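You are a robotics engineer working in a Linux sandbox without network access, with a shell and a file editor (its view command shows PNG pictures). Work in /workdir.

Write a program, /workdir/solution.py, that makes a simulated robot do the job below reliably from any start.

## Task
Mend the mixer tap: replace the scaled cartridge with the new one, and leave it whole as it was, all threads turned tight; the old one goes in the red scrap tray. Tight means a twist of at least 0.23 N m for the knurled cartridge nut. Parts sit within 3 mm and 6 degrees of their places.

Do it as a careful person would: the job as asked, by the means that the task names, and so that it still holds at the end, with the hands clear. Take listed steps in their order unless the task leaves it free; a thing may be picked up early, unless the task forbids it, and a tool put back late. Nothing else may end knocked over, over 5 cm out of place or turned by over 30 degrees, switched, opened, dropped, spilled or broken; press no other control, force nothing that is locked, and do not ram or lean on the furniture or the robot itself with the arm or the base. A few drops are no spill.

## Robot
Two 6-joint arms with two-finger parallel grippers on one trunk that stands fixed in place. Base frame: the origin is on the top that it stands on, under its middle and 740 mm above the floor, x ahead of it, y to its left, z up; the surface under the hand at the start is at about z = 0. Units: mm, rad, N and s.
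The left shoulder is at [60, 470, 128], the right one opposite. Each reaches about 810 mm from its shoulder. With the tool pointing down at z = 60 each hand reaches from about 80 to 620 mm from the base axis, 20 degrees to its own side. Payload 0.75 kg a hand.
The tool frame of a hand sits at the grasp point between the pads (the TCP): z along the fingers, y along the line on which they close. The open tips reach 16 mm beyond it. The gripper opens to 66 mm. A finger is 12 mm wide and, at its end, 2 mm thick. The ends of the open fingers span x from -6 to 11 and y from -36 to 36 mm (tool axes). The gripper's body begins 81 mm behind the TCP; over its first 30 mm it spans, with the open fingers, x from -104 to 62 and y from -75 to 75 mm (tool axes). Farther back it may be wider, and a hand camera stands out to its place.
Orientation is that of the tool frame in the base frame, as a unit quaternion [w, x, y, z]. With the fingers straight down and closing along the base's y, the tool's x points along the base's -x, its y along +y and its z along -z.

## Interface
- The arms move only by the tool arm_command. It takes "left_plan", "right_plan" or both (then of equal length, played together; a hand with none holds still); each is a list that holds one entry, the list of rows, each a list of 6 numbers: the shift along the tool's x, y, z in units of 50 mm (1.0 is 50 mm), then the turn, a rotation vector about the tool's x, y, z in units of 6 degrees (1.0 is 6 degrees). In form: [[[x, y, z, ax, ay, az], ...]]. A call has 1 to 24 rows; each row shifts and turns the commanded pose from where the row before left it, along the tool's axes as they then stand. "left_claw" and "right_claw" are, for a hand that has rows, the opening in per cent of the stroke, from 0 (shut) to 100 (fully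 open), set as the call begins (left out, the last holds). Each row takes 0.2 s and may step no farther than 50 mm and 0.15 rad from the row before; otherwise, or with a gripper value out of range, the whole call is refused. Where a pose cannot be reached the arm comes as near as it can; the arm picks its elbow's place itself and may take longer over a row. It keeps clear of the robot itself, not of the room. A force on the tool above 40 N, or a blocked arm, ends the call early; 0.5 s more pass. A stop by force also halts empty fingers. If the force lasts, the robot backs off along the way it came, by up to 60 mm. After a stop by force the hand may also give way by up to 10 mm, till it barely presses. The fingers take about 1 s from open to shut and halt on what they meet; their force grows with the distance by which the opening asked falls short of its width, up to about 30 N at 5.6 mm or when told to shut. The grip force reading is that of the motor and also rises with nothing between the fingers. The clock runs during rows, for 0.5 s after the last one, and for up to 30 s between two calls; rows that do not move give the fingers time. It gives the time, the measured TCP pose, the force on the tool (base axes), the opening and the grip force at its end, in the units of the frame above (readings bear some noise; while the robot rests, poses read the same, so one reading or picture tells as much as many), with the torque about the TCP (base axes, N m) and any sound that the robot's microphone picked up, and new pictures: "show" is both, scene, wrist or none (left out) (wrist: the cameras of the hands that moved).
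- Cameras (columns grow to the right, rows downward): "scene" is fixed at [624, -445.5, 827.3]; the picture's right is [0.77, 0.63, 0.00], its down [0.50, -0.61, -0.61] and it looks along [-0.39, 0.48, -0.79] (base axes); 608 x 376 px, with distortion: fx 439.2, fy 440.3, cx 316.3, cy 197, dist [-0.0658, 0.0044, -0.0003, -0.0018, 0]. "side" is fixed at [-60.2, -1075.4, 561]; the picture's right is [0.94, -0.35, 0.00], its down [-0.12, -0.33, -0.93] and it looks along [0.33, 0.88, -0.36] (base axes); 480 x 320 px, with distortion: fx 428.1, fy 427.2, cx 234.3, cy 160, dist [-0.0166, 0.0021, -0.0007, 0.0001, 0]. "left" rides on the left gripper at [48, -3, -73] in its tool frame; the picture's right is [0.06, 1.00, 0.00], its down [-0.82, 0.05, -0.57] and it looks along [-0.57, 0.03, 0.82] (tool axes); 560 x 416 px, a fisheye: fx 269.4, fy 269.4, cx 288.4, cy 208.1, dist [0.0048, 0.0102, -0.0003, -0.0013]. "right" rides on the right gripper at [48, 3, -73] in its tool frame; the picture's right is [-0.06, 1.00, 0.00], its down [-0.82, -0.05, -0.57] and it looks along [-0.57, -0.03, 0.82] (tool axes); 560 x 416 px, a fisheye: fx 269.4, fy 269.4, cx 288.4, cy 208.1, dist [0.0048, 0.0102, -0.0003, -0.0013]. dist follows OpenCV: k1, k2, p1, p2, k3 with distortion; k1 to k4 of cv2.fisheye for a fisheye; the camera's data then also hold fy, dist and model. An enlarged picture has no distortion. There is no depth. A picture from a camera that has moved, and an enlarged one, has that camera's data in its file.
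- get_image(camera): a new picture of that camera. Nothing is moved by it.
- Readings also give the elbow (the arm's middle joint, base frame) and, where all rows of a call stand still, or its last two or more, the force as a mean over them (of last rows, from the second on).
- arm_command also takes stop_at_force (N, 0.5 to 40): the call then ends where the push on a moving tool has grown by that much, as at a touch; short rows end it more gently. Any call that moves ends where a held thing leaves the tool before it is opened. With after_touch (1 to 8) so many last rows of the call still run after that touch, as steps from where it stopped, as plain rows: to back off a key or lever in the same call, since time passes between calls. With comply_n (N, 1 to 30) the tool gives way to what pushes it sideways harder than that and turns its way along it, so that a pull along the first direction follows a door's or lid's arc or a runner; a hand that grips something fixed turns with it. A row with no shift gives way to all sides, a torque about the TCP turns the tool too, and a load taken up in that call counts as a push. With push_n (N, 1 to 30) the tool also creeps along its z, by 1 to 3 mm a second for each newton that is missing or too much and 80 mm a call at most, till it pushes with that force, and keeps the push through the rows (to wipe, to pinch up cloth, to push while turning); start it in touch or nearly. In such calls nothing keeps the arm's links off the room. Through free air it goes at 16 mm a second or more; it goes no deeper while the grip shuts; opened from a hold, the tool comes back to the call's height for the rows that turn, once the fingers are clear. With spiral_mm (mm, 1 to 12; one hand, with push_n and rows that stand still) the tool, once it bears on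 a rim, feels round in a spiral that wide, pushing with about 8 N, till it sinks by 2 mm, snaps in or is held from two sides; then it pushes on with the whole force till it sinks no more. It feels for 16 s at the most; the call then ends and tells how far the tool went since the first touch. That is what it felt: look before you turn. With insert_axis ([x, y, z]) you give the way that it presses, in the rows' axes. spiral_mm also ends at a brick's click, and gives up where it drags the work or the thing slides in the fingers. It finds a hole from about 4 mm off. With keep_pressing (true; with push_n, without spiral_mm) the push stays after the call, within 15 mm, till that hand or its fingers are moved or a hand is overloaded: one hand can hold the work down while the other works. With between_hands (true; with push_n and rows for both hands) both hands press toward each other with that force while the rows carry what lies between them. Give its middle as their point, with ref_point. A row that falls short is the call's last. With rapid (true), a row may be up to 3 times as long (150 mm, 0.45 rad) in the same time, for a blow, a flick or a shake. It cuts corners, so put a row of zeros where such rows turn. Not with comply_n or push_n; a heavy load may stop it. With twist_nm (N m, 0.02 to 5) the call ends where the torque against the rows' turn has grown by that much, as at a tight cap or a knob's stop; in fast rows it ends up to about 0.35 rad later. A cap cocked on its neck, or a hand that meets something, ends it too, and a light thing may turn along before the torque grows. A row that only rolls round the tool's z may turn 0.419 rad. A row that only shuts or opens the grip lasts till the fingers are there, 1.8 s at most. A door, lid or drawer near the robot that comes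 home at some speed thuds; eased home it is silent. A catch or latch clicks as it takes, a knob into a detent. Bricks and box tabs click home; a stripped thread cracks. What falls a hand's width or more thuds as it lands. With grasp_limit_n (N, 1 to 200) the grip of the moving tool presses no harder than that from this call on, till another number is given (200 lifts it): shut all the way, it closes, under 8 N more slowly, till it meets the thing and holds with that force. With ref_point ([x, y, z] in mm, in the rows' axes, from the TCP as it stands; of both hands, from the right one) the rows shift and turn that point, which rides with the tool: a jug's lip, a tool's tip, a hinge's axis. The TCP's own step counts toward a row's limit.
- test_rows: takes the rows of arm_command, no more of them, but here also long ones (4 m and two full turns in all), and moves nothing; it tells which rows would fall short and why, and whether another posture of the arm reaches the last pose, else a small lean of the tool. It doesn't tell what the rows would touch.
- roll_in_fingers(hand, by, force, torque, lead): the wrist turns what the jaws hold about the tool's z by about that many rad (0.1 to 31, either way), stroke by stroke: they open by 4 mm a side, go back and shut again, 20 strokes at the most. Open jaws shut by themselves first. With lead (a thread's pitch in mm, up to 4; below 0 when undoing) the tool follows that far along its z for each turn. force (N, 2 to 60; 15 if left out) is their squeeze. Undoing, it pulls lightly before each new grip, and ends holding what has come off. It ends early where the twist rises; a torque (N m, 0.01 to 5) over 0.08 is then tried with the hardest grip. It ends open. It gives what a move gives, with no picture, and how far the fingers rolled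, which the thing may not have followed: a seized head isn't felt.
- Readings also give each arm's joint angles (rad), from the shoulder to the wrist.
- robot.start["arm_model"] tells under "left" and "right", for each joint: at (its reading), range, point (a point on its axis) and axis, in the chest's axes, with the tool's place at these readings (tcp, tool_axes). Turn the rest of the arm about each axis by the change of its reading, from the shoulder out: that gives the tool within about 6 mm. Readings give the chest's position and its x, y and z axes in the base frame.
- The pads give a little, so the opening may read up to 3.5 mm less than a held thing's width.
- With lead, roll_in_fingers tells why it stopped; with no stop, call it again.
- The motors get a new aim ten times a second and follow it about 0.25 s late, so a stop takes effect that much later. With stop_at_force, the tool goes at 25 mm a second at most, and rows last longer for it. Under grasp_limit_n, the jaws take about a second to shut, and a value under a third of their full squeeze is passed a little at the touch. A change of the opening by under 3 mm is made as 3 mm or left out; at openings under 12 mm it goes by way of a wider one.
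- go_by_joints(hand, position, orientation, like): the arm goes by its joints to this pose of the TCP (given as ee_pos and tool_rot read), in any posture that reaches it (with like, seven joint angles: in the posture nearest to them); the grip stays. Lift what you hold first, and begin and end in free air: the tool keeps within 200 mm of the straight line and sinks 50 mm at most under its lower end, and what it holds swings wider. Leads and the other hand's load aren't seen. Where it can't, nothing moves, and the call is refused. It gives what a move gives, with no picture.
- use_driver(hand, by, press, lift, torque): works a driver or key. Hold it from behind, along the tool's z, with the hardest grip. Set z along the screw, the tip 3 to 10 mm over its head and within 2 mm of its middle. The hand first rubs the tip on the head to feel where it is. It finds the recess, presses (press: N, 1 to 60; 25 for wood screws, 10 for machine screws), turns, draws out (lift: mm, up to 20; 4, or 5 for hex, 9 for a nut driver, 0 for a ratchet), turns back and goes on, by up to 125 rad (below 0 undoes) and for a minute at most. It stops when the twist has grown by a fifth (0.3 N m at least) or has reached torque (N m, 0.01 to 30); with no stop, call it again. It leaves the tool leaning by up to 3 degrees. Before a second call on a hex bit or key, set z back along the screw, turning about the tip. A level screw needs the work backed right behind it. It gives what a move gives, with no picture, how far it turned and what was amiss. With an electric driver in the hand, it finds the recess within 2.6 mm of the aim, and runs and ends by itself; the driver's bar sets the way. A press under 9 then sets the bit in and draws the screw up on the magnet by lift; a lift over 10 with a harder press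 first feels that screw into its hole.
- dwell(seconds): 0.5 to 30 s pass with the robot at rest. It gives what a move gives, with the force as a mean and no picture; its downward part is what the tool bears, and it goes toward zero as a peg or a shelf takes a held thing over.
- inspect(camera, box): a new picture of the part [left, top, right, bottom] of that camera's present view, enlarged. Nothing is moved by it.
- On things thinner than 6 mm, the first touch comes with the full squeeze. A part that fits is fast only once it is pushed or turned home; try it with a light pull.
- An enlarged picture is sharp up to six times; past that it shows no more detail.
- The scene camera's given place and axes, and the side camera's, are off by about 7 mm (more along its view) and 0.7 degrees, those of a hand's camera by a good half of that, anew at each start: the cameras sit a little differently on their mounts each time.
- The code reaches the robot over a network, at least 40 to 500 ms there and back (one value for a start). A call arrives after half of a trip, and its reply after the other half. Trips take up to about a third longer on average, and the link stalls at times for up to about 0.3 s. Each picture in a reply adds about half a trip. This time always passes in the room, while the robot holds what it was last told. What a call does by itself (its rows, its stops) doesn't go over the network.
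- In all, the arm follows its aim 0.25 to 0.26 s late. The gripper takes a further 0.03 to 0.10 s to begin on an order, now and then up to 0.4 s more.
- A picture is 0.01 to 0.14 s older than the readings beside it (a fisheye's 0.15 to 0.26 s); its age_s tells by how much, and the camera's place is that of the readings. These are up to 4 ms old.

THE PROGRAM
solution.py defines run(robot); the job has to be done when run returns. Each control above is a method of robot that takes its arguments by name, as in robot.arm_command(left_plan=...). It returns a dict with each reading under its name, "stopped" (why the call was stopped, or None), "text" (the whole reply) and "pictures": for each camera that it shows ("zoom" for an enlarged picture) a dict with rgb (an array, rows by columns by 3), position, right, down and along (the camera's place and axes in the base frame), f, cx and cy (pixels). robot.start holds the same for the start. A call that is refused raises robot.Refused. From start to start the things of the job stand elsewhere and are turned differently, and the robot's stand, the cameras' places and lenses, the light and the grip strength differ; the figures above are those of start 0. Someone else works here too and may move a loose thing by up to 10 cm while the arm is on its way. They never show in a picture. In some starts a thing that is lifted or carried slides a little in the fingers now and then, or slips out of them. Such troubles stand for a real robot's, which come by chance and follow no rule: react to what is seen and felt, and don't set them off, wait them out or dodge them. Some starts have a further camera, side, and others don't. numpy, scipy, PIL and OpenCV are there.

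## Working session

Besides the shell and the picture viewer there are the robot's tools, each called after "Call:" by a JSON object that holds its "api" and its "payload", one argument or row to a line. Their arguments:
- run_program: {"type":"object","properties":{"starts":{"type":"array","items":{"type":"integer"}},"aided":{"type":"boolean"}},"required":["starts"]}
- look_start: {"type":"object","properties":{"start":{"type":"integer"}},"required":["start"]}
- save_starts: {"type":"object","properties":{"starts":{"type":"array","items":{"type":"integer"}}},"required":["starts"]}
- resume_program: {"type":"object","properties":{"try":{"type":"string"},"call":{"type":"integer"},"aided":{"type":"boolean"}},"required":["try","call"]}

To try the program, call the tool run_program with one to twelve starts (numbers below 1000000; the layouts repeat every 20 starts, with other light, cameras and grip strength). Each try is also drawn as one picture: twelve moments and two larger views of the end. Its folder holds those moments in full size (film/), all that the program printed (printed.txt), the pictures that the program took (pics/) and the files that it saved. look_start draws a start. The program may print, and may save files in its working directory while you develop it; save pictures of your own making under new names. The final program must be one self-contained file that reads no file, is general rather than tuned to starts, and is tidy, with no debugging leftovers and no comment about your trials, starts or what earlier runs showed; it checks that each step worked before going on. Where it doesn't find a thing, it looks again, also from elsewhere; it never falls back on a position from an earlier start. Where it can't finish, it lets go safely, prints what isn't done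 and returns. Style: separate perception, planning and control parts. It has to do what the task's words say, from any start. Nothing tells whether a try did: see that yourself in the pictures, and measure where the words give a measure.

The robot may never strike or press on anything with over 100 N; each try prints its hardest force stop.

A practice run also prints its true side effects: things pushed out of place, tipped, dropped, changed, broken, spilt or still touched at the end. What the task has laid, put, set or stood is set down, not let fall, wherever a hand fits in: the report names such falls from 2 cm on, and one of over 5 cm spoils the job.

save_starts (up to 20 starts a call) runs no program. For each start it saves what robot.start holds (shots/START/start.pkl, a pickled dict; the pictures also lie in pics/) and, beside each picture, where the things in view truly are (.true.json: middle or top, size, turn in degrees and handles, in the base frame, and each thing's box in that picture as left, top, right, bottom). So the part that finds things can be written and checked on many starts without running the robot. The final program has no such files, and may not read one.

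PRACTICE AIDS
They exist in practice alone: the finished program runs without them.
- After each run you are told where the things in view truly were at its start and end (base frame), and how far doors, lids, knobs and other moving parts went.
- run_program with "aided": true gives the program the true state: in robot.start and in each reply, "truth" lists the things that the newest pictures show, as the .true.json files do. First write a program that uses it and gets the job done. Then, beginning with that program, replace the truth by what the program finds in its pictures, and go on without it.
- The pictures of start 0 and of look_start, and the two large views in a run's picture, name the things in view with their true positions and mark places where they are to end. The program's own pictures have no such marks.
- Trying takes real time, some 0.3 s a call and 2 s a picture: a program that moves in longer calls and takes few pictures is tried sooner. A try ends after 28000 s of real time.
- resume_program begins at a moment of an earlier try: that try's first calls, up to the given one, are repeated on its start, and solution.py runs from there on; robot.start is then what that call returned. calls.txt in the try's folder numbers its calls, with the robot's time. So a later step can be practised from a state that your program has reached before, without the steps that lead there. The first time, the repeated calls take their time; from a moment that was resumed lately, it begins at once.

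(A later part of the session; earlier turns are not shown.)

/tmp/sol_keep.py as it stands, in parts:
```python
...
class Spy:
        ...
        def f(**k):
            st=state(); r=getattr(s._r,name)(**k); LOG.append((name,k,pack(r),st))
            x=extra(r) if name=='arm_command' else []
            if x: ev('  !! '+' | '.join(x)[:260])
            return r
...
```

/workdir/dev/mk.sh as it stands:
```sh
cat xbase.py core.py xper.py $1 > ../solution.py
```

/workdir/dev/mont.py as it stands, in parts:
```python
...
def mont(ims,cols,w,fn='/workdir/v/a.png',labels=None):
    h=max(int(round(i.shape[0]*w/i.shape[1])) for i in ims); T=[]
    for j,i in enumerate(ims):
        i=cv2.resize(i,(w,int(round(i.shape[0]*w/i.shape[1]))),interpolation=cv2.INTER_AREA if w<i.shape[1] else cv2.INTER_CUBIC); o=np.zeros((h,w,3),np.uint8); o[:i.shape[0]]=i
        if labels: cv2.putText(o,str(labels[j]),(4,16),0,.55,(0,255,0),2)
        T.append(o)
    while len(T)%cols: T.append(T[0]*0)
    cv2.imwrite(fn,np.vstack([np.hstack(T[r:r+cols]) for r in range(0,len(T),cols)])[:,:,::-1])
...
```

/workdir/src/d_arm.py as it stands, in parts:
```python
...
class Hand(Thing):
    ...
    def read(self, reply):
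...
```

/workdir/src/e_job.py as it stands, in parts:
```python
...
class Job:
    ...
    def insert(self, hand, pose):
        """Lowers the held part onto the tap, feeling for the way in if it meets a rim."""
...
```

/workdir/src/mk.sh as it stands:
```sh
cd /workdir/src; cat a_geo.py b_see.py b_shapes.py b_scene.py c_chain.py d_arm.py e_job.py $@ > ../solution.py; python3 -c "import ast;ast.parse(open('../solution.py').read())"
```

Call:
{"api": "run_program", "payload": {
  "starts": [108,109,110,111,112,113,114,115,116,117,118,119]
}}

```text
start 108: the program ran to its end; ended at 830 s after 509 calls; force stops 0; side effects: none; picture: runs/046_start108/film.png
truly, at the start (base frame, mm): new cartridge middle [403.0, 228.0, 38.0], turned 4.0 degrees; cartridge cover middle [370.0, 30.0, 124.0], turned -90.0 degrees; mixer lever middle [341.0, 30.0, 156.0], turned -90.0 degrees; mixer scrap top [305.0, -175.0, 13.0], turned -90.0 degrees; basin mixer tap middle [342.0, 30.0, 63.0], turned -90.0 degrees; red scrap tray middle [305.0, -175.0, 20.0], turned -90.0 degrees; grey work board middle [360.0, 30.0, 11.0], turned -90.0 degrees; tap leaflet middle [646.0, 16.0, 133.0], turned -89.0 degrees
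truly, at the end (base frame, mm): cartridge cover middle [367.0, 30.0, 124.0], turned -94.0 degrees; mixer lever middle [338.0, 32.0, 156.0], turned -94.0 degrees; scaled cartridge middle [306.0, -173.0, 42.0], turned -121.0 degrees; mixer scrap top [305.0, -175.0, 13.0], turned -90.0 degrees; red scrap tray middle [305.0, -175.0, 20.0], turned -90.0 degrees; basin mixer tap middle [339.0, 32.0, 63.0], turned -94.0 degrees
The tap is mended.

start 109: the program ran to its end; ended at 955 s after 564 calls; force stops 1, the hardest at 40 N; side effects: none; picture: runs/046_start109/film.png
truly, at the start (base frame, mm): new cartridge middle [350.0, 163.0, 38.0], turned -45.0 degrees; cartridge cover middle [370.0, 30.0, 124.0], turned -90.0 degrees; mixer lever middle [341.0, 30.0, 156.0], turned -90.0 degrees; mixer scrap top [305.0, -175.0, 13.0], turned -90.0 degrees; basin mixer tap middle [342.0, 30.0, 63.0], turned -90.0 degrees; red scrap tray middle [305.0, -175.0, 20.0], turned -90.0 degrees; grey work board middle [360.0, 30.0, 11.0], turned -90.0 degrees; tap leaflet middle [626.0, 43.0, 133.0], turned -94.0 degrees
truly, at the end (base frame, mm): new cartridge middle [371.0, 30.0, 130.0], turned -91.0 degrees; cartridge cover middle [371.0, 31.0, 124.0], turned -87.0 degrees; mixer lever middle [342.0, 30.0, 156.0], turned -90.0 degrees; scaled cartridge middle [303.0, -177.0, 42.0], turned -120.0 degrees; mixer scrap top [305.0, -175.0, 13.0], turned -90.0 degrees; red scrap tray middle [305.0, -175.0, 20.0], turned -90.0 degrees; basin mixer tap middle [342.0, 30.0, 63.0], turned -91.0 degrees
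Trouble: the lever has shifted in the fingers
The tap is mended.

start 110: the program ran to its end; ended at 978 s after 592 calls; force stops 0; side effects: none; picture: runs/046_start110/film.png
truly, at the start (base frame, mm): new cartridge middle [298.0, 102.0, 38.0], turned -80.0 degrees; cartridge cover middle [320.0, -20.0, 124.0], turned -90.0 degrees; mixer lever middle [291.0, -20.0, 156.0], turned -90.0 degrees; mixer scrap top [255.0, -225.0, 13.0], turned -90.0 degrees; basin mixer tap middle [292.0, -20.0, 63.0], turned -90.0 degrees; red scrap tray middle [255.0, -225.0, 20.0], turned -90.0 degrees; grey work board middle [310.0, -20.0, 11.0], turned -90.0 degrees; tap leaflet middle [583.0, -63.0, 133.0], turned -90.0 degrees
truly, at the end (base frame, mm): new cartridge middle [321.0, -21.0, 130.0], turned -90.0 degrees; cartridge cover middle [320.0, -22.0, 124.0], turned -92.0 degrees; knurled cartridge nut middle [320.0, -22.0, 121.0], turned 49.0 degrees; mixer lever middle [291.0, -21.0, 156.0], turned -91.0 degrees; scaled cartridge middle [254.0, -225.0, 42.0], turned -120.0 degrees; mixer scrap top [255.0, -226.0, 13.0], turned -90.0 degrees; red scrap tray middle [255.0, -226.0, 20.0], turned -90.0 degrees; tap leaflet middle [583.0, -63.0, 133.0], turned -90.0 degrees
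Trouble: the lever has shifted in the fingers
Trouble: the lever does not sit in its place
The tap is mended.

start 111: the program ran to its end; ended at 932 s after 495 calls; force stops 0; side effects: none; picture: runs/046_start111/film.png
truly, at the start (base frame, mm): new cartridge middle [207.0, 204.0, 38.0], turned -143.0 degrees; cartridge cover middle [220.0, -20.0, 124.0], turned -90.0 degrees; mixer lever middle [191.0, -20.0, 156.0], turned -90.0 degrees; mixer scrap top [155.0, -225.0, 13.0], turned -90.0 degrees; basin mixer tap middle [192.0, -20.0, 63.0], turned -90.0 degrees; grey work board middle [210.0, -20.0, 11.0], turned -90.0 degrees; tap leaflet middle [487.0, -27.0, 133.0], turned -87.0 degrees; red scrap tray middle [155.0, -225.0, 20.0], turned -90.0 degrees
truly, at the end (base frame, mm): new cartridge middle [219.0, -21.0, 130.0], turned -180.0 degrees; cartridge cover middle [219.0, -20.0, 124.0], turned -90.0 degrees; mixer lever middle [191.0, -21.0, 156.0], turned -90.0 degrees; scaled cartridge middle [156.0, -226.0, 42.0], turned 120.0 degrees; mixer scrap top [155.0, -226.0, 13.0], turned -90.0 degrees; red scrap tray middle [155.0, -226.0, 20.0], turned -90.0 degrees; tap leaflet middle [487.0, -27.0, 133.0], turned -87.0 degrees
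The tap is mended.

start 112: the program ran to its end; ended at 759 s after 495 calls; force stops 0; side effects: none; picture: runs/046_start112/film.png
truly, at the start (base frame, mm): new cartridge middle [375.0, 217.0, 38.0], turned 170.0 degrees; cartridge cover middle [320.0, 30.0, 124.0], turned -90.0 degrees; mixer lever middle [291.0, 30.0, 156.0], turned -90.0 degrees; mixer scrap top [255.0, -175.0, 13.0], turned -90.0 degrees; basin mixer tap middle [292.0, 30.0, 63.0], turned -90.0 degrees; red scrap tray middle [255.0, -175.0, 20.0], turned -90.0 degrees; grey work board middle [310.0, 30.0, 11.0], turned -90.0 degrees; tap leaflet middle [578.0, 24.0, 133.0], turned -89.0 degrees
truly, at the end (base frame, mm): new cartridge middle [322.0, 33.0, 130.0], turned -88.0 degrees; cartridge cover middle [323.0, 33.0, 124.0], turned -87.0 degrees; mixer lever middle [293.0, 32.0, 156.0], turned -87.0 degrees; scaled cartridge middle [255.0, -177.0, 42.0], turned -126.0 degrees; mixer scrap top [255.0, -174.0, 13.0], turned -90.0 degrees; red scrap tray middle [255.0, -174.0, 20.0], turned -90.0 degrees; basin mixer tap middle [293.0, 32.0, 63.0], turned -88.0 degrees
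The tap is mended.

start 113: the program ran to its end; ended at 721 s after 489 calls; force stops 1, the hardest at 40 N; side effects: none; picture: runs/046_start113/film.png
truly, at the start (base frame, mm): new cartridge middle [410.0, 56.0, 38.0], turned 136.0 degrees; cartridge cover middle [320.0, 30.0, 124.0], turned -90.0 degrees; mixer lever middle [291.0, 30.0, 156.0], turned -90.0 degrees; mixer scrap top [255.0, -175.0, 13.0], turned -90.0 degrees; basin mixer tap middle [292.0, 30.0, 63.0], turned -90.0 degrees; red scrap tray middle [255.0, -175.0, 20.0], turned -90.0 degrees; grey work board middle [310.0, 30.0, 11.0], turned -90.0 degrees; tap leaflet middle [581.0, 38.0, 133.0], turned -90.0 degrees
truly, at the end (base frame, mm): new cartridge middle [320.0, 30.0, 130.0], turned -3.0 degrees; cartridge cover middle [320.0, 30.0, 124.0], turned -93.0 degrees; mixer lever middle [291.0, 31.0, 156.0], turned -92.0 degrees; scaled cartridge middle [254.0, -175.0, 42.0], turned -121.0 degrees; mixer scrap top [255.0, -174.0, 13.0], turned -90.0 degrees; red scrap tray middle [255.0, -174.0, 20.0], turned -90.0 degrees
The tap is mended.

start 114: the program ran to its end; ended at 1007 s after 605 calls; force stops 1, the hardest at 40 N; side effects: none; picture: runs/046_start114/film.png
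truly, at the start (base frame, mm): new cartridge middle [196.0, 178.0, 38.0], turned -100.0 degrees; cartridge cover middle [220.0, -20.0, 124.0], turned -90.0 degrees; mixer lever middle [191.0, -20.0, 156.0], turned -90.0 degrees; mixer scrap top [155.0, -225.0, 13.0], turned -90.0 degrees; basin mixer tap middle [192.0, -20.0, 63.0], turned -90.0 degrees; tap leaflet middle [481.0, 21.0, 133.0], turned -91.0 degrees; grey work board middle [210.0, -20.0, 11.0], turned -90.0 degrees; red scrap tray middle [155.0, -225.0, 20.0], turned -90.0 degrees
truly, at the end (base frame, mm): new cartridge middle [226.0, -25.0, 130.0], turned -96.0 degrees; cartridge cover middle [226.0, -25.0, 124.0], turned -93.0 degrees; knurled cartridge nut middle [226.0, -26.0, 121.0], turned 124.0 degrees; mixer lever middle [197.0, -23.0, 156.0], turned -96.0 degrees; scaled cartridge middle [155.0, -226.0, 42.0], turned 0.0 degrees; mixer scrap top [155.0, -225.0, 13.0], turned -90.0 degrees; red scrap tray middle [155.0, -225.0, 20.0], turned -90.0 degrees
Trouble: the nut slipped out of the fingers
Trouble: the cover is not where it was
The tap is mended.

start 115: the program ran to its end; ended at 697 s after 428 calls; force stops 1, the hardest at 40 N; side effects: none; picture: runs/046_start115/film.png
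truly, at the start (base frame, mm): new cartridge middle [415.0, -1.0, 38.0], turned 121.0 degrees; cartridge cover middle [320.0, 30.0, 124.0], turned -90.0 degrees; mixer lever middle [291.0, 30.0, 156.0], turned -90.0 degrees; mixer scrap top [255.0, -175.0, 13.0], turned -90.0 degrees; basin mixer tap middle [292.0, 30.0, 63.0], turned -90.0 degrees; red scrap tray middle [255.0, -175.0, 20.0], turned -90.0 degrees; grey work board middle [310.0, 30.0, 11.0], turned -90.0 degrees; tap leaflet middle [585.0, 49.0, 133.0], turned -92.0 degrees
truly, at the end (base frame, mm): new cartridge middle [325.0, 26.0, 130.0], turned 179.0 degrees; cartridge cover middle [325.0, 26.0, 124.0], turned -92.0 degrees; knurled cartridge nut middle [324.0, 26.0, 121.0], turned 55.0 degrees; mixer lever middle [275.0, 144.0, 20.0], turned 133.0 degrees; scaled cartridge middle [254.0, -175.0, 42.0], turned -119.0 degrees; mixer scrap top [255.0, -175.0, 13.0], turned -90.0 degrees; red scrap tray middle [255.0, -175.0, 20.0], turned -90.0 degrees
Trouble: the lever slipped out of the fingers
Giving up: the lever has fallen over, and no grip can turn it back. Not done: putting the lever on, pressing the lever home

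start 116: the program ran to its end; ended at 706 s after 485 calls; force stops 0; side effects: none; picture: runs/046_start116/film.png
truly, at the start (base frame, mm): new cartridge middle [317.0, 202.0, 38.0], turned -78.0 degrees; cartridge cover middle [320.0, 30.0, 124.0], turned -90.0 degrees; mixer lever middle [291.0, 30.0, 156.0], turned -90.0 degrees; mixer scrap top [255.0, -175.0, 13.0], turned -90.0 degrees; basin mixer tap middle [292.0, 30.0, 63.0], turned -90.0 degrees; red scrap tray middle [255.0, -175.0, 20.0], turned -90.0 degrees; grey work board middle [310.0, 30.0, 11.0], turned -90.0 degrees; tap leaflet middle [591.0, 32.0, 133.0], turned -90.0 degrees
truly, at the end (base frame, mm): cartridge cover middle [319.0, 31.0, 124.0], turned -90.0 degrees; mixer lever middle [291.0, 31.0, 156.0], turned -90.0 degrees; scaled cartridge middle [255.0, -176.0, 42.0], turned -120.0 degrees; mixer scrap top [255.0, -175.0, 13.0], turned -90.0 degrees; red scrap tray middle [255.0, -175.0, 20.0], turned -90.0 degrees
The tap is mended.

start 117: the program ran to its end; ended at 663 s after 488 calls; force stops 0; side effects: none; picture: runs/046_start117/film.png
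truly, at the start (base frame, mm): new cartridge middle [338.0, 257.0, 38.0], turned 165.0 degrees; cartridge cover middle [320.0, 80.0, 124.0], turned -90.0 degrees; mixer lever middle [291.0, 80.0, 156.0], turned -90.0 degrees; mixer scrap top [255.0, -125.0, 13.0], turned -90.0 degrees; basin mixer tap middle [292.0, 80.0, 63.0], turned -90.0 degrees; red scrap tray middle [255.0, -125.0, 20.0], turned -90.0 degrees; grey work board middle [310.0, 80.0, 11.0], turned -90.0 degrees; tap leaflet middle [598.0, 111.0, 133.0], turned -91.0 degrees
truly, at the end (base frame, mm): new cartridge middle [323.0, 84.0, 130.0], turned 93.0 degrees; cartridge cover middle [323.0, 83.0, 124.0], turned -86.0 degrees; mixer lever middle [294.0, 82.0, 156.0], turned -86.0 degrees; scaled cartridge middle [254.0, -125.0, 42.0], turned -150.0 degrees; mixer scrap top [255.0, -125.0, 13.0], turned -90.0 degrees; basin mixer tap middle [294.0, 82.0, 63.0], turned -87.0 degrees; tap leaflet middle [598.0, 111.0, 133.0], turned -91.0 degrees; red scrap tray middle [255.0, -125.0, 20.0], turned -90.0 degrees; grey work board middle [310.0, 80.0, 11.0], turned -90.0 degrees
The tap is mended.

start 118: the program ran to its end; ended at 801 s after 536 calls; force stops 0; side effects: none; picture: runs/046_start118/film.png
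truly, at the start (base frame, mm): new cartridge middle [171.0, 96.0, 38.0], turned 135.0 degrees; cartridge cover middle [220.0, -20.0, 124.0], turned -90.0 degrees; mixer lever middle [191.0, -20.0, 156.0], turned -90.0 degrees; mixer scrap top [155.0, -225.0, 13.0], turned -90.0 degrees; tap leaflet middle [483.0, -51.0, 133.0], turned -90.0 degrees; basin mixer tap middle [192.0, -20.0, 63.0], turned -90.0 degrees; red scrap tray middle [155.0, -225.0, 20.0], turned -90.0 degrees; grey work board middle [210.0, -20.0, 11.0], turned -90.0 degrees
truly, at the end (base frame, mm): new cartridge middle [224.0, -26.0, 130.0], turned 175.0 degrees; cartridge cover middle [224.0, -26.0, 124.0], turned -94.0 degrees; mixer lever middle [196.0, -23.0, 156.0], turned -97.0 degrees; scaled cartridge middle [157.0, -226.0, 42.0], turned 30.0 degrees; mixer scrap top [155.0, -225.0, 13.0], turned -90.0 degrees; red scrap tray middle [155.0, -225.0, 20.0], turned -90.0 degrees; tap leaflet middle [483.0, -51.0, 133.0], turned -90.0 degrees
Trouble: the lever is not where it was
The tap is mended.

start 119: the program ran to its end; ended at 813 s after 527 calls; force stops 1, the hardest at 40 N; side effects: none; picture: runs/046_start119/film.png
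truly, at the start (base frame, mm): new cartridge middle [372.0, 190.0, 38.0], turned 88.0 degrees; cartridge cover middle [370.0, -20.0, 124.0], turned -90.0 degrees; mixer lever middle [341.0, -20.0, 156.0], turned -90.0 degrees; mixer scrap top [305.0, -225.0, 13.0], turned -90.0 degrees; basin mixer tap middle [342.0, -20.0, 63.0], turned -90.0 degrees; red scrap tray middle [305.0, -225.0, 20.0], turned -90.0 degrees; grey work board middle [360.0, -20.0, 11.0], turned -90.0 degrees; tap leaflet middle [633.0, -36.0, 133.0], turned -91.0 degrees
truly, at the end (base frame, mm): new cartridge middle [376.0, -26.0, 130.0], turned -5.0 degrees; cartridge cover middle [375.0, -26.0, 124.0], turned -95.0 degrees; knurled cartridge nut middle [375.0, -26.0, 121.0], turned 73.0 degrees; mixer lever middle [347.0, -22.0, 156.0], turned -98.0 degrees; scaled cartridge middle [304.0, -226.0, 42.0], turned -121.0 degrees; mixer scrap top [304.0, -226.0, 13.0], turned -90.0 degrees; red scrap tray middle [304.0, -226.0, 20.0], turned -90.0 degrees; basin mixer tap middle [347.0, -23.0, 63.0], turned -96.0 degrees
The tap is mended.
```

View /workdir/runs/046_start115/film.png

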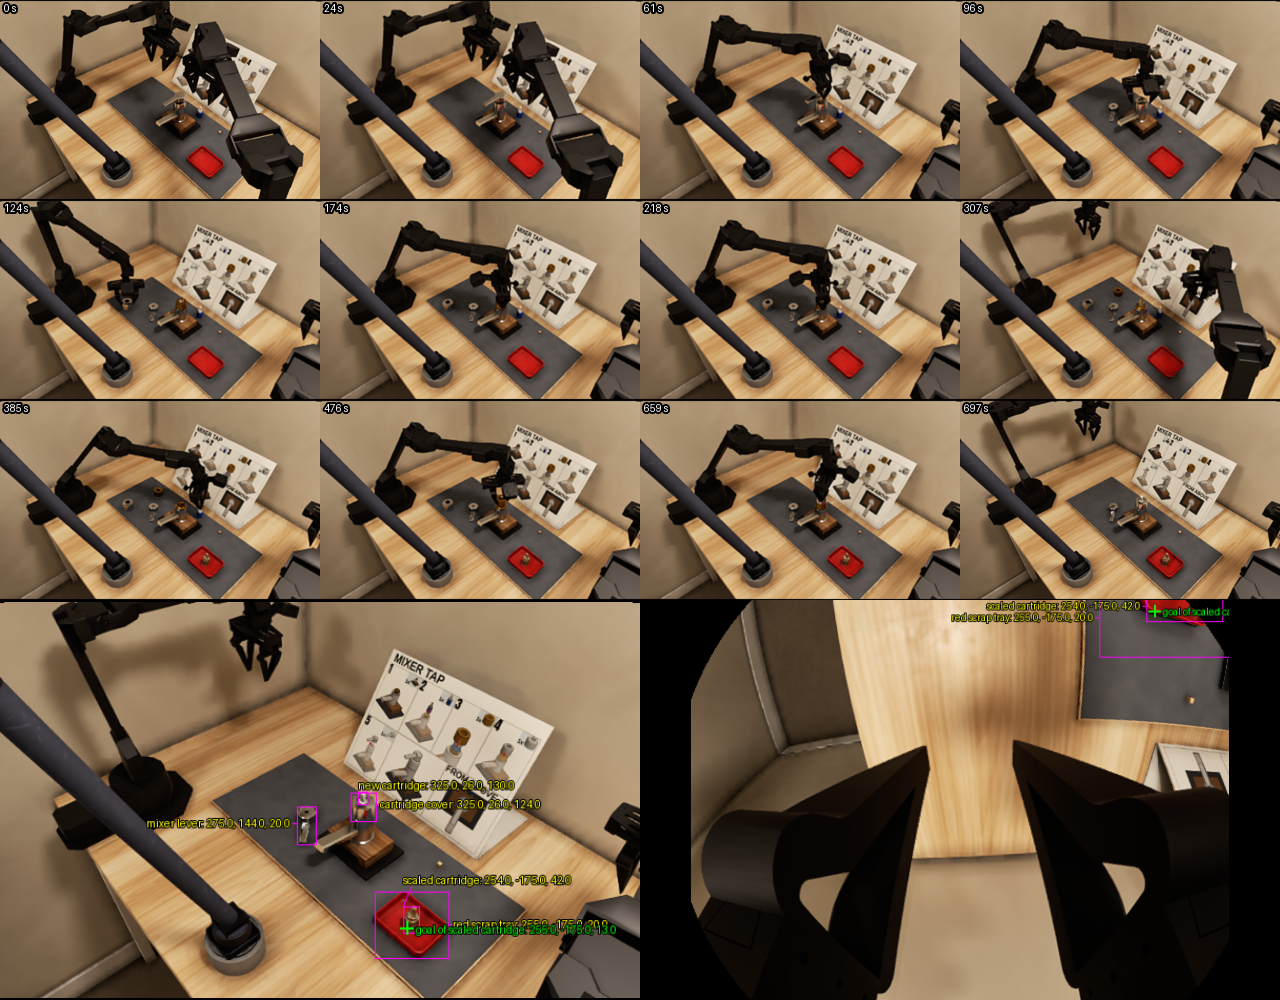

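```bash
cd /workdir/runs/046_start115; ls; ls pics | tail -12; tail -30 calls.txt | cut -c1-200; grep -n -i "force\|stopp" calls.txt | cut -c1-200 | head
```

```text
calls.txt
film
film.png
pics
printed.txt
solution.py
426_zoom.json
426_zoom.png
431_zoom.json
431_zoom.png
443_left.json
443_left.png
444_zoom.json
444_zoom.png
451_zoom.json
451_zoom.png
473_zoom.json
473_zoom.png
399 654.5 s arm_command
400 655.7 s arm_command
401 657.2 s arm_command
402 658.6 s dwell
403 658.8 s inspect
404 660.6 s arm_command
405 661.8 s arm_command
406 662.9 s arm_command
407 664.1 s arm_command
408 665.2 s arm_command
409 666.4 s arm_command
410 667.5 s arm_command
411 668.7 s arm_command
412 669.9 s arm_command
413 671.0 s arm_command
414 672.2 s arm_command
415 673.3 s arm_command
416 674.6 s arm_command
417 675.8 s arm_command
418 677.3 s arm_command
419 678.5 s arm_command
420 679.6 s arm_command
421 680.8 s arm_command
422 682.5 s arm_command
423 683.7 s arm_command
424 685.0 s dwell
425 685.3 s inspect
426 686.8 s arm_command
427 692.4 s arm_command
428 696.7 s arm_command
```

```bash
cd /workdir/runs/046_start115; ls pics | grep png | head -24 | tr '\n' ' '; sed -n 10,40p calls.txt | tr '\n' ';'; cat > /tmp/m.py <<'EOF'
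import sys,glob,cv2; sys.path.insert(0,'/workdir/dev')
from mont import mont
d=sys.argv[1]; F=[glob.glob(f'{d}/pics/{int(n):03d}_*.png')[0] for n in sys.argv[4:]]
mont([cv2.imread(f)[...,::-1].copy() for f in F],int(sys.argv[2]),int(sys.argv[3]),labels=[f.split('/')[-1] for f in F])
EOF
```

```text
000_left.png 000_right.png 000_scene.png 000_side.png 003_left.png 004_zoom.png 006_left.png 007_zoom.png 008_zoom.png 010_zoom.png 013_right.png 014_zoom.png 015_zoom.png 016_zoom.png 024_left.png 025_zoom.png 029_left.png 030_zoom.png 034_zoom.png 052_left.png 053_zoom.png 058_left.png 059_zoom.png 065_zoom.png 10 18.4 s get_image;11 19.2 s inspect;12 21.9 s inspect;13 24.4 s inspect;14 32.1 s arm_command;15 34.3 s arm_command;16 37.8 s arm_command;17 39.2 s dwell;18 39.4 s get_image;19 40.1 s inspect;20 45.5 s arm_command;21 46.8 s dwell;22 47.0 s get_image;23 47.4 s inspect;24 49.4 s arm_command;25 50.8 s dwell;26 51.0 s inspect;27 52.5 s arm_command;28 53.7 s arm_command;29 54.9 s arm_command;30 56.0 s arm_command;31 58.1 s arm_command;32 59.2 s arm_command;33 60.2 s arm_command;34 61.3 s arm_command;35 62.7 s arm_command;36 63.8 s arm_command;37 65.0 s arm_command;38 68.4 s arm_command;39 69.9 s arm_command;40 71.3 s dwell;
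```

```bash
cd /workdir/runs/046_start115; python3 /tmp/m.py . 3 560 52 53 58
```

```text
(no output)
```

View /workdir/v/a.png

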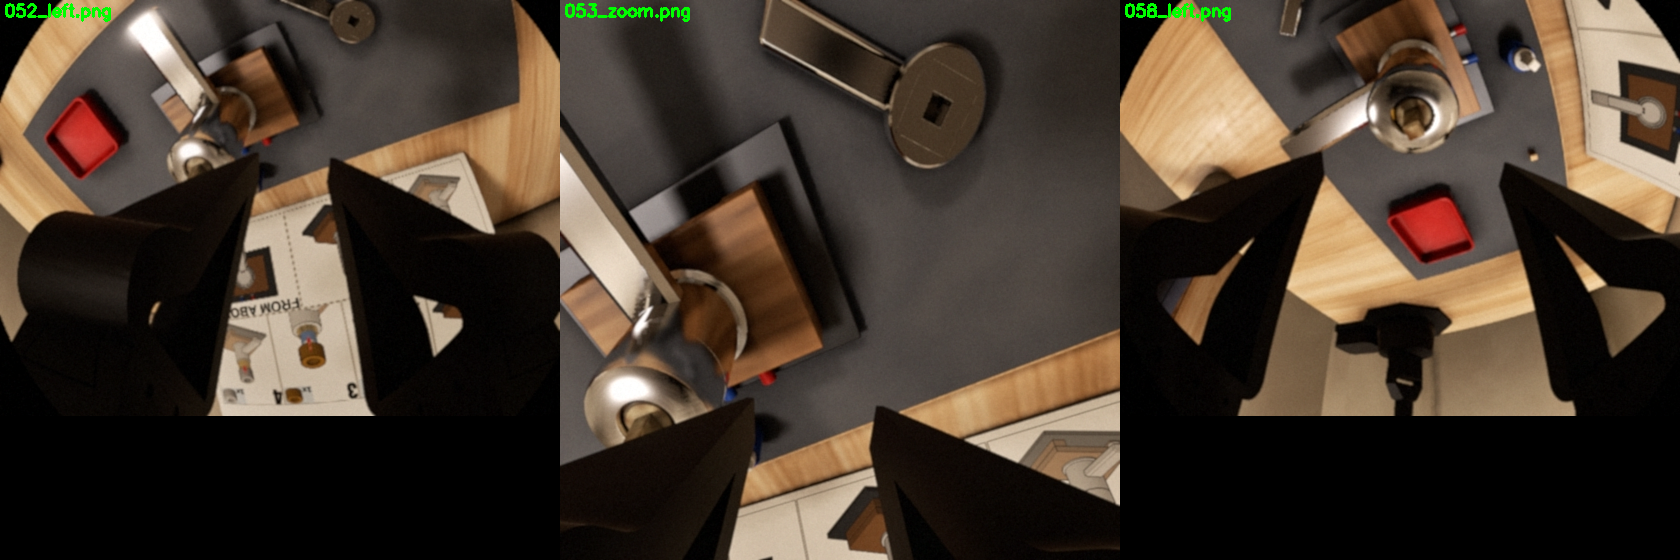

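```bash
cd /workdir/src; python3 - <<'EOF'
s=open('a_geo.py').read().rstrip('\n')+'\n'; open('a_geo.py','w').write(s)
s=open('b_see.py').read(); open('b_see.py','w').write('\n\n'+s.lstrip('\n'))
EOF
sh mk.sh dbg.py; grep -h "^lever" ../runs/033_*/printed.txt | cut -c1-120
```

```text
lever [ -2. 108. 204.] -> [-31. 100.  20.] tilt 0 [9.0, 31.0] [34, 38]
lever [-28. 169. 195.] -> [-47. 169.  20.] tilt 0 [9.0, 31.0] [36, 40]
lever [ 68. 202. 192.] -> [ 48. 256.  25.] tilt 90 [-2.0, 52.0] [37, 41]
lever [ 73. 132. 128.] -> [ 45. 190.  20.] tilt 180 [9.0, 31.0] [36, 40]
lever [ 40. 112. 119.] -> [18. 75. 44.] tilt 90 [1.0, 87.0] [35, 39]
lever [-10.  68. 197.] -> [-201.  237.   11.] tilt 180 [0.0, 22.0] [33, 37]
lever [-36. 175. 124.] -> [-77. 175.  20.] tilt 0 [9.0, 31.0] [48, 52]
lever [ 45.  54. 156.] -> [ 40. 148.  20.] tilt 180 [9.0, 31.0] [35, 39]
lever [-13. 217.  90.] -> [-56. 216.  20.] tilt 0 [9.0, 31.0] [36, 40]
lever [ 55. 123. 199.] -> [ 22. 109.  20.] tilt 0 [9.0, 31.0] [38, 42]
```

Call:
{"api": "run_program", "payload": {
  "starts": [109,110,114,115]
}}

```text
start 109: the program ran to its end; ended at 846 s after 502 calls; force stops 1, the hardest at 40 N; side effects: none; picture: runs/047_start109/film.png
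truly, at the start (base frame, mm): new cartridge middle [350.0, 163.0, 38.0], turned -45.0 degrees; cartridge cover middle [370.0, 30.0, 124.0], turned -90.0 degrees; mixer lever middle [341.0, 30.0, 156.0], turned -90.0 degrees; mixer scrap top [305.0, -175.0, 13.0], turned -90.0 degrees; basin mixer tap middle [342.0, 30.0, 63.0], turned -90.0 degrees; red scrap tray middle [305.0, -175.0, 20.0], turned -90.0 degrees; grey work board middle [360.0, 30.0, 11.0], turned -90.0 degrees; tap leaflet middle [626.0, 43.0, 133.0], turned -94.0 degrees
truly, at the end (base frame, mm): new cartridge middle [371.0, 30.0, 130.0], turned -91.0 degrees; cartridge cover middle [370.0, 30.0, 124.0], turned -91.0 degrees; mixer lever middle [342.0, 32.0, 156.0], turned -94.0 degrees; scaled cartridge middle [305.0, -176.0, 42.0], turned -120.0 degrees; mixer scrap top [305.0, -175.0, 13.0], turned -90.0 degrees; red scrap tray middle [305.0, -175.0, 20.0], turned -90.0 degrees; basin mixer tap middle [342.0, 31.0, 63.0], turned -91.0 degrees
499 The tap is mended.
calls 503 pics 86 clock 845.5 real 992 cpu 34

start 110: the program ran to its end; ended at 849 s after 502 calls; force stops 0; side effects: none; picture: runs/047_start110/film.png
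truly, at the start (base frame, mm): new cartridge middle [298.0, 102.0, 38.0], turned -80.0 degrees; cartridge cover middle [320.0, -20.0, 124.0], turned -90.0 degrees; mixer lever middle [291.0, -20.0, 156.0], turned -90.0 degrees; mixer scrap top [255.0, -225.0, 13.0], turned -90.0 degrees; basin mixer tap middle [292.0, -20.0, 63.0], turned -90.0 degrees; red scrap tray middle [255.0, -225.0, 20.0], turned -90.0 degrees; grey work board middle [310.0, -20.0, 11.0], turned -90.0 degrees; tap leaflet middle [583.0, -63.0, 133.0], turned -90.0 degrees
truly, at the end (base frame, mm): new cartridge middle [327.0, -28.0, 130.0], turned -98.0 degrees; cartridge cover middle [327.0, -29.0, 124.0], turned -105.0 degrees; knurled cartridge nut middle [327.0, -29.0, 121.0], turned 41.0 degrees; mixer lever middle [298.0, -25.0, 156.0], turned -98.0 degrees; scaled cartridge middle [253.0, -226.0, 42.0], turned -120.0 degrees; mixer scrap top [255.0, -226.0, 13.0], turned -90.0 degrees; red scrap tray middle [255.0, -226.0, 20.0], turned -90.0 degrees; tap leaflet middle [583.0, -63.0, 133.0], turned -90.0 degrees
499 The tap is mended.
calls 503 pics 86 clock 848.8 real 977 cpu 36

start 114: the program ran to its end; ended at 820 s after 510 calls; force stops 1, the hardest at 40 N; side effects: none; picture: runs/047_start114/film.png
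truly, at the start (base frame, mm): new cartridge middle [196.0, 178.0, 38.0], turned -100.0 degrees; cartridge cover middle [220.0, -20.0, 124.0], turned -90.0 degrees; mixer lever middle [191.0, -20.0, 156.0], turned -90.0 degrees; mixer scrap top [155.0, -225.0, 13.0], turned -90.0 degrees; basin mixer tap middle [192.0, -20.0, 63.0], turned -90.0 degrees; tap leaflet middle [481.0, 21.0, 133.0], turned -91.0 degrees; grey work board middle [210.0, -20.0, 11.0], turned -90.0 degrees; red scrap tray middle [155.0, -225.0, 20.0], turned -90.0 degrees
truly, at the end (base frame, mm): new cartridge middle [225.0, -25.0, 130.0], turned -94.0 degrees; cartridge cover middle [225.0, -25.0, 124.0], turned -96.0 degrees; knurled cartridge nut middle [225.0, -25.0, 121.0], turned -155.0 degrees; mixer lever middle [196.0, -22.0, 156.0], turned -96.0 degrees; scaled cartridge middle [157.0, -226.0, 42.0], turned -1.0 degrees; mixer scrap top [155.0, -226.0, 13.0], turned -90.0 degrees; red scrap tray middle [155.0, -226.0, 20.0], turned -90.0 degrees
273 Trouble: the nut is not where it was
507 The tap is mended.
calls 511 pics 90 clock 820.3 real 983 cpu 36

start 115: the program ran to its end; ended at 1020 s after 641 calls; force stops 2, the hardest at 40 N; side effects: none; picture: runs/047_start115/film.png
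truly, at the start (base frame, mm): new cartridge middle [415.0, -1.0, 38.0], turned 121.0 degrees; cartridge cover middle [320.0, 30.0, 124.0], turned -90.0 degrees; mixer lever middle [291.0, 30.0, 156.0], turned -90.0 degrees; mixer scrap top [255.0, -175.0, 13.0], turned -90.0 degrees; basin mixer tap middle [292.0, 30.0, 63.0], turned -90.0 degrees; red scrap tray middle [255.0, -175.0, 20.0], turned -90.0 degrees; grey work board middle [310.0, 30.0, 11.0], turned -90.0 degrees; tap leaflet middle [585.0, 49.0, 133.0], turned -92.0 degrees
truly, at the end (base frame, mm): new cartridge middle [326.0, 27.0, 130.0], turned 175.0 degrees; cartridge cover middle [326.0, 28.0, 124.0], turned -97.0 degrees; mixer lever middle [298.0, 32.0, 156.0], turned -98.0 degrees; scaled cartridge middle [252.0, -175.0, 42.0], turned -148.0 degrees; mixer scrap top [255.0, -174.0, 13.0], turned -90.0 degrees; red scrap tray middle [255.0, -174.0, 20.0], turned -90.0 degrees; basin mixer tap middle [298.0, 30.0, 63.0], turned -95.0 degrees
39 Trouble: the lever does not come free
49 Trouble: the lever is not where it was
79 Trouble: the lever has shifted in the fingers
212 Trouble: the nut slipped out of the fingers
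235 Trouble: the nut slipped out of the fingers
515 Trouble: the cover is not where it was
638 The tap is mended.
calls 642 pics 123 clock 1019.7 real 1198 cpu 70
```

```bash
cd /workdir/src; awk '$1>=26 && $1<=82' ../runs/047_start115/trace.txt | grep -v "locate\|measure lever 0.[0-4]" | tr -s ' ' | cut -c1-230; awk '$1>=200 && $1<=240' ../runs/047_start115/trace.txt | grep -v "locate\|measure nut 0.[0-4]" | tr -s ' ' | cut -c1-200
```

```text
26 measure lever 0.77 [ 0.5 -0.3 144.8] y0 t0.4 d[ 0. -0.2 -0.1 -0.4 -0.1 0.7]
30 creep [ 2.1 -1.2 167.6] True: 0.8/17/0.8 0.8/16/0.6 0.8/7/0.6 1.3/3/0.8 0.9/-2/1.0
31 set_fingers(0) -> 39.0 at [ 2.4 -1. 165.1]
32 bear(6) [ 2.4 -1.2 165.4] F-9
33 tug(50) [ 5.4 -5.2 170. ]
34 bear(0) [ 7.3 -5.3 169.1] F-2
38 creep [ 0.5 -0.3 144.8] False: 7.2/4/1.8 6.1/5/1.7 2.5/6/1.3[F9] 1.1/7/0.8[F15]
39 set_fingers(64) -> 64.2 at [ -5.5 6. 174.3]
39 PRINT Trouble: the lever does not come free
39 recover()
40 set_fingers(66) -> 64.2 at [ -5.5 6.1 174.2]
45 creep [ -5.5 6.1 214.2] True: 0.0/-40/0.0 1.4/-28/0.3 0.7/-20/0.1 0.6/-7/0.6 0.9/-2/0.3 0.1/2/0.6
45 move(lever)
45 pick(lever)
45 approach(left hand,lever,[ 3. 0. 22.5])
46 travel(left hand,[ -4.9 3.3 217. ],64) miss [-1.3 -0.6 3.3 -0.5 -0.1 0.4] q [ 1.06 0.55 0.82 -0.01 1.72 1.1 ]
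49 follow_tap(camera)
49 measure tap 0.72 [ 4.3 -4.7 0. ] y-2 t0.0 d[-0.6 0.4 0. 0. 0. 2.3]
49 = [ 4.3 -4.7 0. ] y-2 t0.0
49 PRINT Trouble: the lever is not where it was
49 recover()
50 set_fingers(66) -> 64.2 at [ -4.6 8.6 212.8]
50 seek_on_tap(left hand,lever)
51 travel(left hand,[ 3.9 -2.7 215. ]) miss [ 0.5 -0.4 0.4 -0.2 -0.3 -0.6] q [ 1.06 0.31 1.24 -0.02 1.21 0.11]
54 measure lever 0.79 [ 4.9 -3.9 145.1] y-2 t0.9 d[ 0.3 -0.4 -6.9 10.7 -0.4 0.6]
54 measure lever 0.79 [ 4.6 -3.7 145.4] y-2 t0.5 d[ 0.1 -0.2 -6.6 -0.5 -0.1 0.4]
54 measure lever 0.76 [ 4.2 -3.5 145.7] y-2 t0.7 d[ -0.4 -0. -6.3 -0.4 -10.9 0.1]
54 move(lever)
54 pick(lever)
54 approach(left hand,lever,[ 0.6 -0.4 23. ])
55 travel(left hand,[ 5.5 -4.3 208. ],64) miss [-0.1 0.3 1. 0.3 0.4 0.3] q [ 1.11 0.4 1.11 -0.14 1.37 0.62]
58 measure lever 0.72 [ 4.9 -5. 144.6] y-3 t0.7 d[ 0.2 0.4 -0.5 0.3 -0.1 -0.6]
60 creep [ 5.5 -5.4 185.5] True: 1.0/22/0.7 0.5/2/0.4 0.5/-0/0.4
62 measure lever 0.77 [ 4.8 -5.1 144.7] y-2 t0.4 d[-0.1 -0. 0.1 0.1 0.5 0.4]
65 creep [ 5.4 -5.4 167.6] True: 0.7/17/0.6 0.7/12/0.6 0.5/7/1.0 0.1/-1/0.9
66 set_fingers(0) -> 39.0 at [ 5.7 -5.4 166.5]
67 bear(6) [ 5.3 -5. 166.9] F-21
68 !! heard: pop | stopped in row 1 (left hand): the force on the tool passed its limit at 40 N (the readings are from after the stop); the commanded pose is now the measured one
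68 tug(75) [ 18.6 -17.1 199.2]
69 bear(0) [ 18.4 -16.9 198.9] F0
71 creep [ 4.8 -5.1 184.7] True: 19.2/-8/5.3 4.0/-3/0.8 2.6/2/0.5
73 travel(left hand,[ 21. 159.6 85.8]) miss [-2. -1.2 -1.5 -0. 0.4 -0.4] q [ 0.86 0.08 1.99 -0.15 0.8 0.5 ]
79 measure lever 0.50 [ 17.3 159.9 61.7] y0 t13.6 d[0. 0. 0. 0. 0. 0.] inhand [ 2.7 -0.2 7.9]
79 PRINT Trouble: the lever has shifted in the fingers
79 recover()
80 travel(left hand,[ 1. 159.6 85.8]) miss [-1.7 1.2 -1.9 0.2 -0.2 0.2] q [ 0.88 0.05 2.03 -0.13 0.81 0.51]
82 creep [ 0. 160. 23.] True: 2.1/43/0.3 2.6/18/0.2 0.2/-0/0.1
201 measure nut 0.87 [ 10. -5. 112.5] y-6 t0.3 d[ 0.1 0.2 -0.6 0.1 0.2 -0. ]
205 creep [ 10.8 -6.7 137.3] True: 1.3/18/0.3 0.3/15/0.3 1.2/10/0.5 1.2/4/0.6 0.9/-3/0.6
206 set_fingers(0) -> 39.7 at [ 10.6 -5.8 134.4]
209 creep [ 10. -5. 118.5] True: 0.0/-6/0.0 0.5/-6/0.3 0.7/-2/0.4 0.5/1/0.7
212 !! stopped in row 1 (left hand): the held thing left the tool; the commanded pose is now the measured one
212 creep [ 10. -5. 175.5] exc: 0.5/-56/0.7 1.0/-49/1.5 1.2/-36/1.8
212 PRINT Trouble: the nut slipped out of the fingers
212 recover()
213 set_fingers(33.8) -> 33.8 at [ 10.1 -6.6 162.2]
216 creep [ 10.1 -6.6 192.2] True: 0.0/-30/0.0 0.5/-18/0.2 0.5/-5/0.1 0.3/-1/0.3
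216 seek_on_tap(left hand,nut)
217 travel(left hand,[ 9.8 -4.9 215. ]) miss [-1.5 1.2 1.8 -0.4 0.1 0. ] q [ 1.05 0.31 1.25 -0.03 1.18 0.09]
220 measure nut 0.56 [ 8.2 -2.3 107. ] y-6 t17.7 d[-2. 1.7 -7. -2.3 0.4 -0. ]
220 measure nut 0.58 [ 11.2 -8.7 109.3] y-6 t6.4 d[ 1.7 -4.3 -4.7 5.3 -1.9 0. ]
220 measure nut 0.61 [ 12.2 -5.9 111.7] y-6 t5.2 d[ 2.4 -1.4 -2.3 -1.7 6.5 -0. ]
220 measure nut 0.91 [ 9.7 -4.3 113.6] y-6 t0.4 d[-0.3 -0.1 -0.4 -0.4 0.1 -0. ]
220 measure nut 0.89 [ 9.4 -4.1 113.9] y-6 t0.7 d[ -0.6 0.1 -0.1 -0.3 -10.8 0. ]
220 measure nut 0.91 [ 9.6 -4.2 113.7] y-6 t0.3 d[ -0.4 0. -0.3 -11.6 0.2 -0. ]
220 measure nut 0.60 [ 9.2 -3.7 112.8] y-6 t6.2 d[-0.9 0.5 -1.2 -7.3 -6.7 0. ]
220 unscrew()
221 travel(left hand,[ 10. -4.3 200. ],66) miss [ 1.1 -0.1 -0.8 0.4 0.1 0.1] q [ 1.05 0.41 1.12 -0.02 1.35 0.09]
224 measure nut 0.92 [ 9.6 -4.4 113.3] y-6 t0.0 d[-0.2 0. 0.3 0. 0. 0. ]
225 travel(left hand,[ 9.8 -4.5 160. ]) miss [ 0.8 -1. -0.3 -0.2 -0.1 0.4] q [ 1.05 0.59 0.94 -0.01 1.57 0.08]
225 grip_nut(left hand,-2.7,0.5)
226 roll(-2.78,0.4) q6 -2.691 Tz -0.01 at [ 9.4 -4.3 159.5]
229 measure nut 0.68 [ 8.3 -5.1 112.5] y-6 t0.0 d[-0.6 -0.2 -0.5 0. 0. 0. ]
233 creep [ 7.9 -4.8 137. ] True: 1.0/23/0.7 0.4/17/1.5 1.3/12/1.4 0.5/7/1.9 0.2/-0/1.7
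234 set_fingers(0) -> 39.7 at [ 8.3 -4.8 136. ]
235 !! stopped in row 9 (left hand): the held thing left the tool; the commanded pose is now the measured one
235 roll(5.4,0.25) q6 -0.847 Tz -0.02 at [ 30.8 15.5 139.7]
235 PRINT Trouble: the nut slipped out of the fingers
235 recover()
236 set_fingers(25) -> 25.0 at [ 32. 17. 139.9]
239 creep [ 32. 17. 174.9] True: 0.0/-35/0.0 6.1/-28/0.7 3.0/-14/0.6 1.4/6/1.3
239 unscrew()
240 travel(left hand,[ 8.9 -5. 200. ],66) miss [-3.2 -0.1 12.1 -1. -0.9 -0.4] q [ 1.04 0.43 1.11 -0.02 1.36 0.09]
```

```bash
cd /workdir/src; cat lg.py; python3 lg.py 47_115 left 232 241; python3 lg.py 47_115 left 31 35;  python3 lg.py 47_115 left 66 70; grep -h -B3 -A3 "left the tool" ../runs/043_start55/trace.txt | grep -v measure | tr -s ' ' | cut -c1-170
```

```text
from t_lib import *
R=Run(sys.argv[1]); side=sys.argv[2]
for i in range(int(sys.argv[3]),int(sys.argv[4])+1):
    l=R.LOG[i]; r=l[2]; k={a:(b if 'plan' not in a else ('%d rows'%len(b[0]),np.round(np.sum(b[0],0)*np.repeat([50,6],3),1).tolist())) for a,b in l[1].items()}
    print(i,l[0],k, *([r['clock'],r[side+'_ee_pos'],'F',r[side+'_contact_force'],'o',r[side+'_opening'],r[side+'_finger_force'],r.get('heard') or '',(r.get('stopped') or '')[:70]] if side+'_ee_pos' in r else []))
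232 arm_command {'left_plan': ('2 rows', [-1.5, 0.0, 5.9, -0.0, -0.4, -0.1])} 367.4 [324.0, 16.8, 141.7] F [2.6, -5.0, 4.5] o 65.8 0.0  
233 arm_command {'left_plan': ('2 rows', [0.1, 0.1, 5.9, -0.1, 0.1, 0.4])} 368.5 [324.3, 16.3, 135.0] F [2.5, -5.8, 4.1] o 65.8 0.3  
234 arm_command {'left_plan': ('2 rows', [0.0, 0.0, 0.0, 0.0, 0.0, 0.0]), 'left_claw': 0.0} 370.1 [324.5, 16.4, 134.3] F [8.5, -13.7, 10.5] o 39.7 32.6  
235 arm_command {'left_plan': ('22 rows', [0.0, 0.0, 0.0, 0.0, 0.0, -309.4])} 372.7 [347.4, 37.0, 137.7] F [-2.6, 5.2, -2.7] o 0.0 25.5  stopped in row 9 (left hand): the held thing left the tool; the comman
236 arm_command {'left_plan': ('2 rows', [0.0, 0.0, 0.0, 0.0, 0.0, 0.0]), 'left_claw': 37.878787878787875} 374.3 [348.6, 38.5, 137.9] F [3.3, -2.8, 0.8] o 25.0 0.1  
237 arm_command {'left_plan': ('3 rows', [0.1, 0.2, -12.8, 0.0, 0.0, -0.0])} 375.6 [342.8, 36.5, 145.2] F [-2.6, 4.8, -5.8] o 25.0 0.1  
238 arm_command {'left_plan': ('3 rows', [4.1, 5.6, -11.9, -0.4, -0.3, -0.6])} 377.0 [345.9, 37.3, 158.7] F [-4.1, 5.9, -6.5] o 25.0 0.0  
239 arm_command {'left_plan': ('3 rows', [1.8, 2.6, -11.9, -0.3, -0.3, -0.7])} 378.4 [348.8, 36.8, 179.0] F [-10.1, 15.0, -7.1] o 25.0 0.2  
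240 arm_command {'left_plan': ('21 rows', [-16.3, -25.2, -19.8, -4.2, -11.7, -50.1]), 'left_claw': 100.0} 383.4 [328.0, 16.7, 188.0] F [10.3, -17.1, 4.6] o 65.9 0.0  
241 dwell {'seconds': 0.6} 384.7 [327.9, 16.7, 188.2] F [10.5, -16.3, 4.7] o 65.9 0.1  
31 arm_command {'left_plan': ('2 rows', [0.0, 0.0, 0.0, 0.0, 0.0, 0.0]), 'left_claw': 0.0} 59.0 [317.4, 18.7, 165.4] F [6.0, -8.6, -0.8] o 39.0 32.8  
32 arm_command {'left_plan': ('2 rows', [-5.3, -0.9, -11.0, 0.8, -1.4, -0.3])} 60.1 [317.4, 18.5, 165.7] F [3.3, -5.4, -8.7] o 39.0 33.2  
33 arm_command {'left_plan': ('1 rows', [-17.5, -2.6, -49.2, 3.2, -6.2, -0.4]), 'rapid': True} 61.1 [320.2, 14.6, 170.5] F [9.7, -20.6, -29.7] o 39.7 32.4  
34 arm_command {'left_plan': ('6 rows', [21.8, 2.9, 60.5, -4.3, 6.6, 0.6])} 63.0 [322.2, 14.4, 169.7] F [2.2, -4.0, -2.5] o 39.0 33.1  
35 arm_command {'left_plan': ('2 rows', [8.7, 2.6, 4.4, -1.3, 1.8, 0.2])} 64.3 [320.7, 14.4, 170.4] F [14.1, -21.7, 4.9] o 39.0 32.5  
66 arm_command {'left_plan': ('2 rows', [0.0, 0.0, 0.0, 0.0, 0.0, 0.0]), 'left_claw': 0.0} 108.3 [319.8, 14.3, 167.6] F [-2.6, 7.4, 0.4] o 39.0 33.1  
67 arm_command {'left_plan': ('3 rows', [-10.0, -0.4, -23.2, 1.5, -2.7, -0.3])} 109.7 [319.4, 14.7, 168.0] F [-6.0, 14.5, -21.0] o 39.0 32.8  
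68 arm_command {'left_plan': ('1 rows', [-34.1, -2.3, -71.6, 4.1, -9.6, -0.4]), 'rapid': True} 111.0 [332.3, 3.0, 201.3] F [0.2, 1.6, 0.2] o 39.0 33.4 pop stopped in row 1 (left hand): the force on the tool passed its limit a
69 arm_command {'left_plan': ('2 rows', [0.0, 0.0, 0.0, -0.0, 0.0, 0.0])} 112.1 [332.1, 3.2, 200.9] F [-1.2, 3.5, 0.5] o 39.0 32.7  
70 arm_command {'left_plan': ('4 rows', [14.0, 3.5, -15.1, -1.1, 5.4, -0.6])} 113.7 [316.6, 16.7, 204.0] F [-5.8, 11.8, -5.9] o 39.0 33.2  
192 creep [ 0.1 1.3 137.5] True: 2.5/23/0.7 0.8/19/1.2 1.2/14/1.5 0.2/6/1.5 0.2/0/1.5
193 set_fingers(0) -> 39.5 at [ -0.1 1.4 136.2]
194 roll(5.4,0.25) q6 -0.944 Tz 0.03 at [ 26.7 20.5 136.9]
195 set_fingers(66) -> 65.9 at [ 27.5 20.8 137.1]
196 roll(0.946,0.4) q6 -0.017 Tz -0.04 at [ 9. 12.7 139.1]
```

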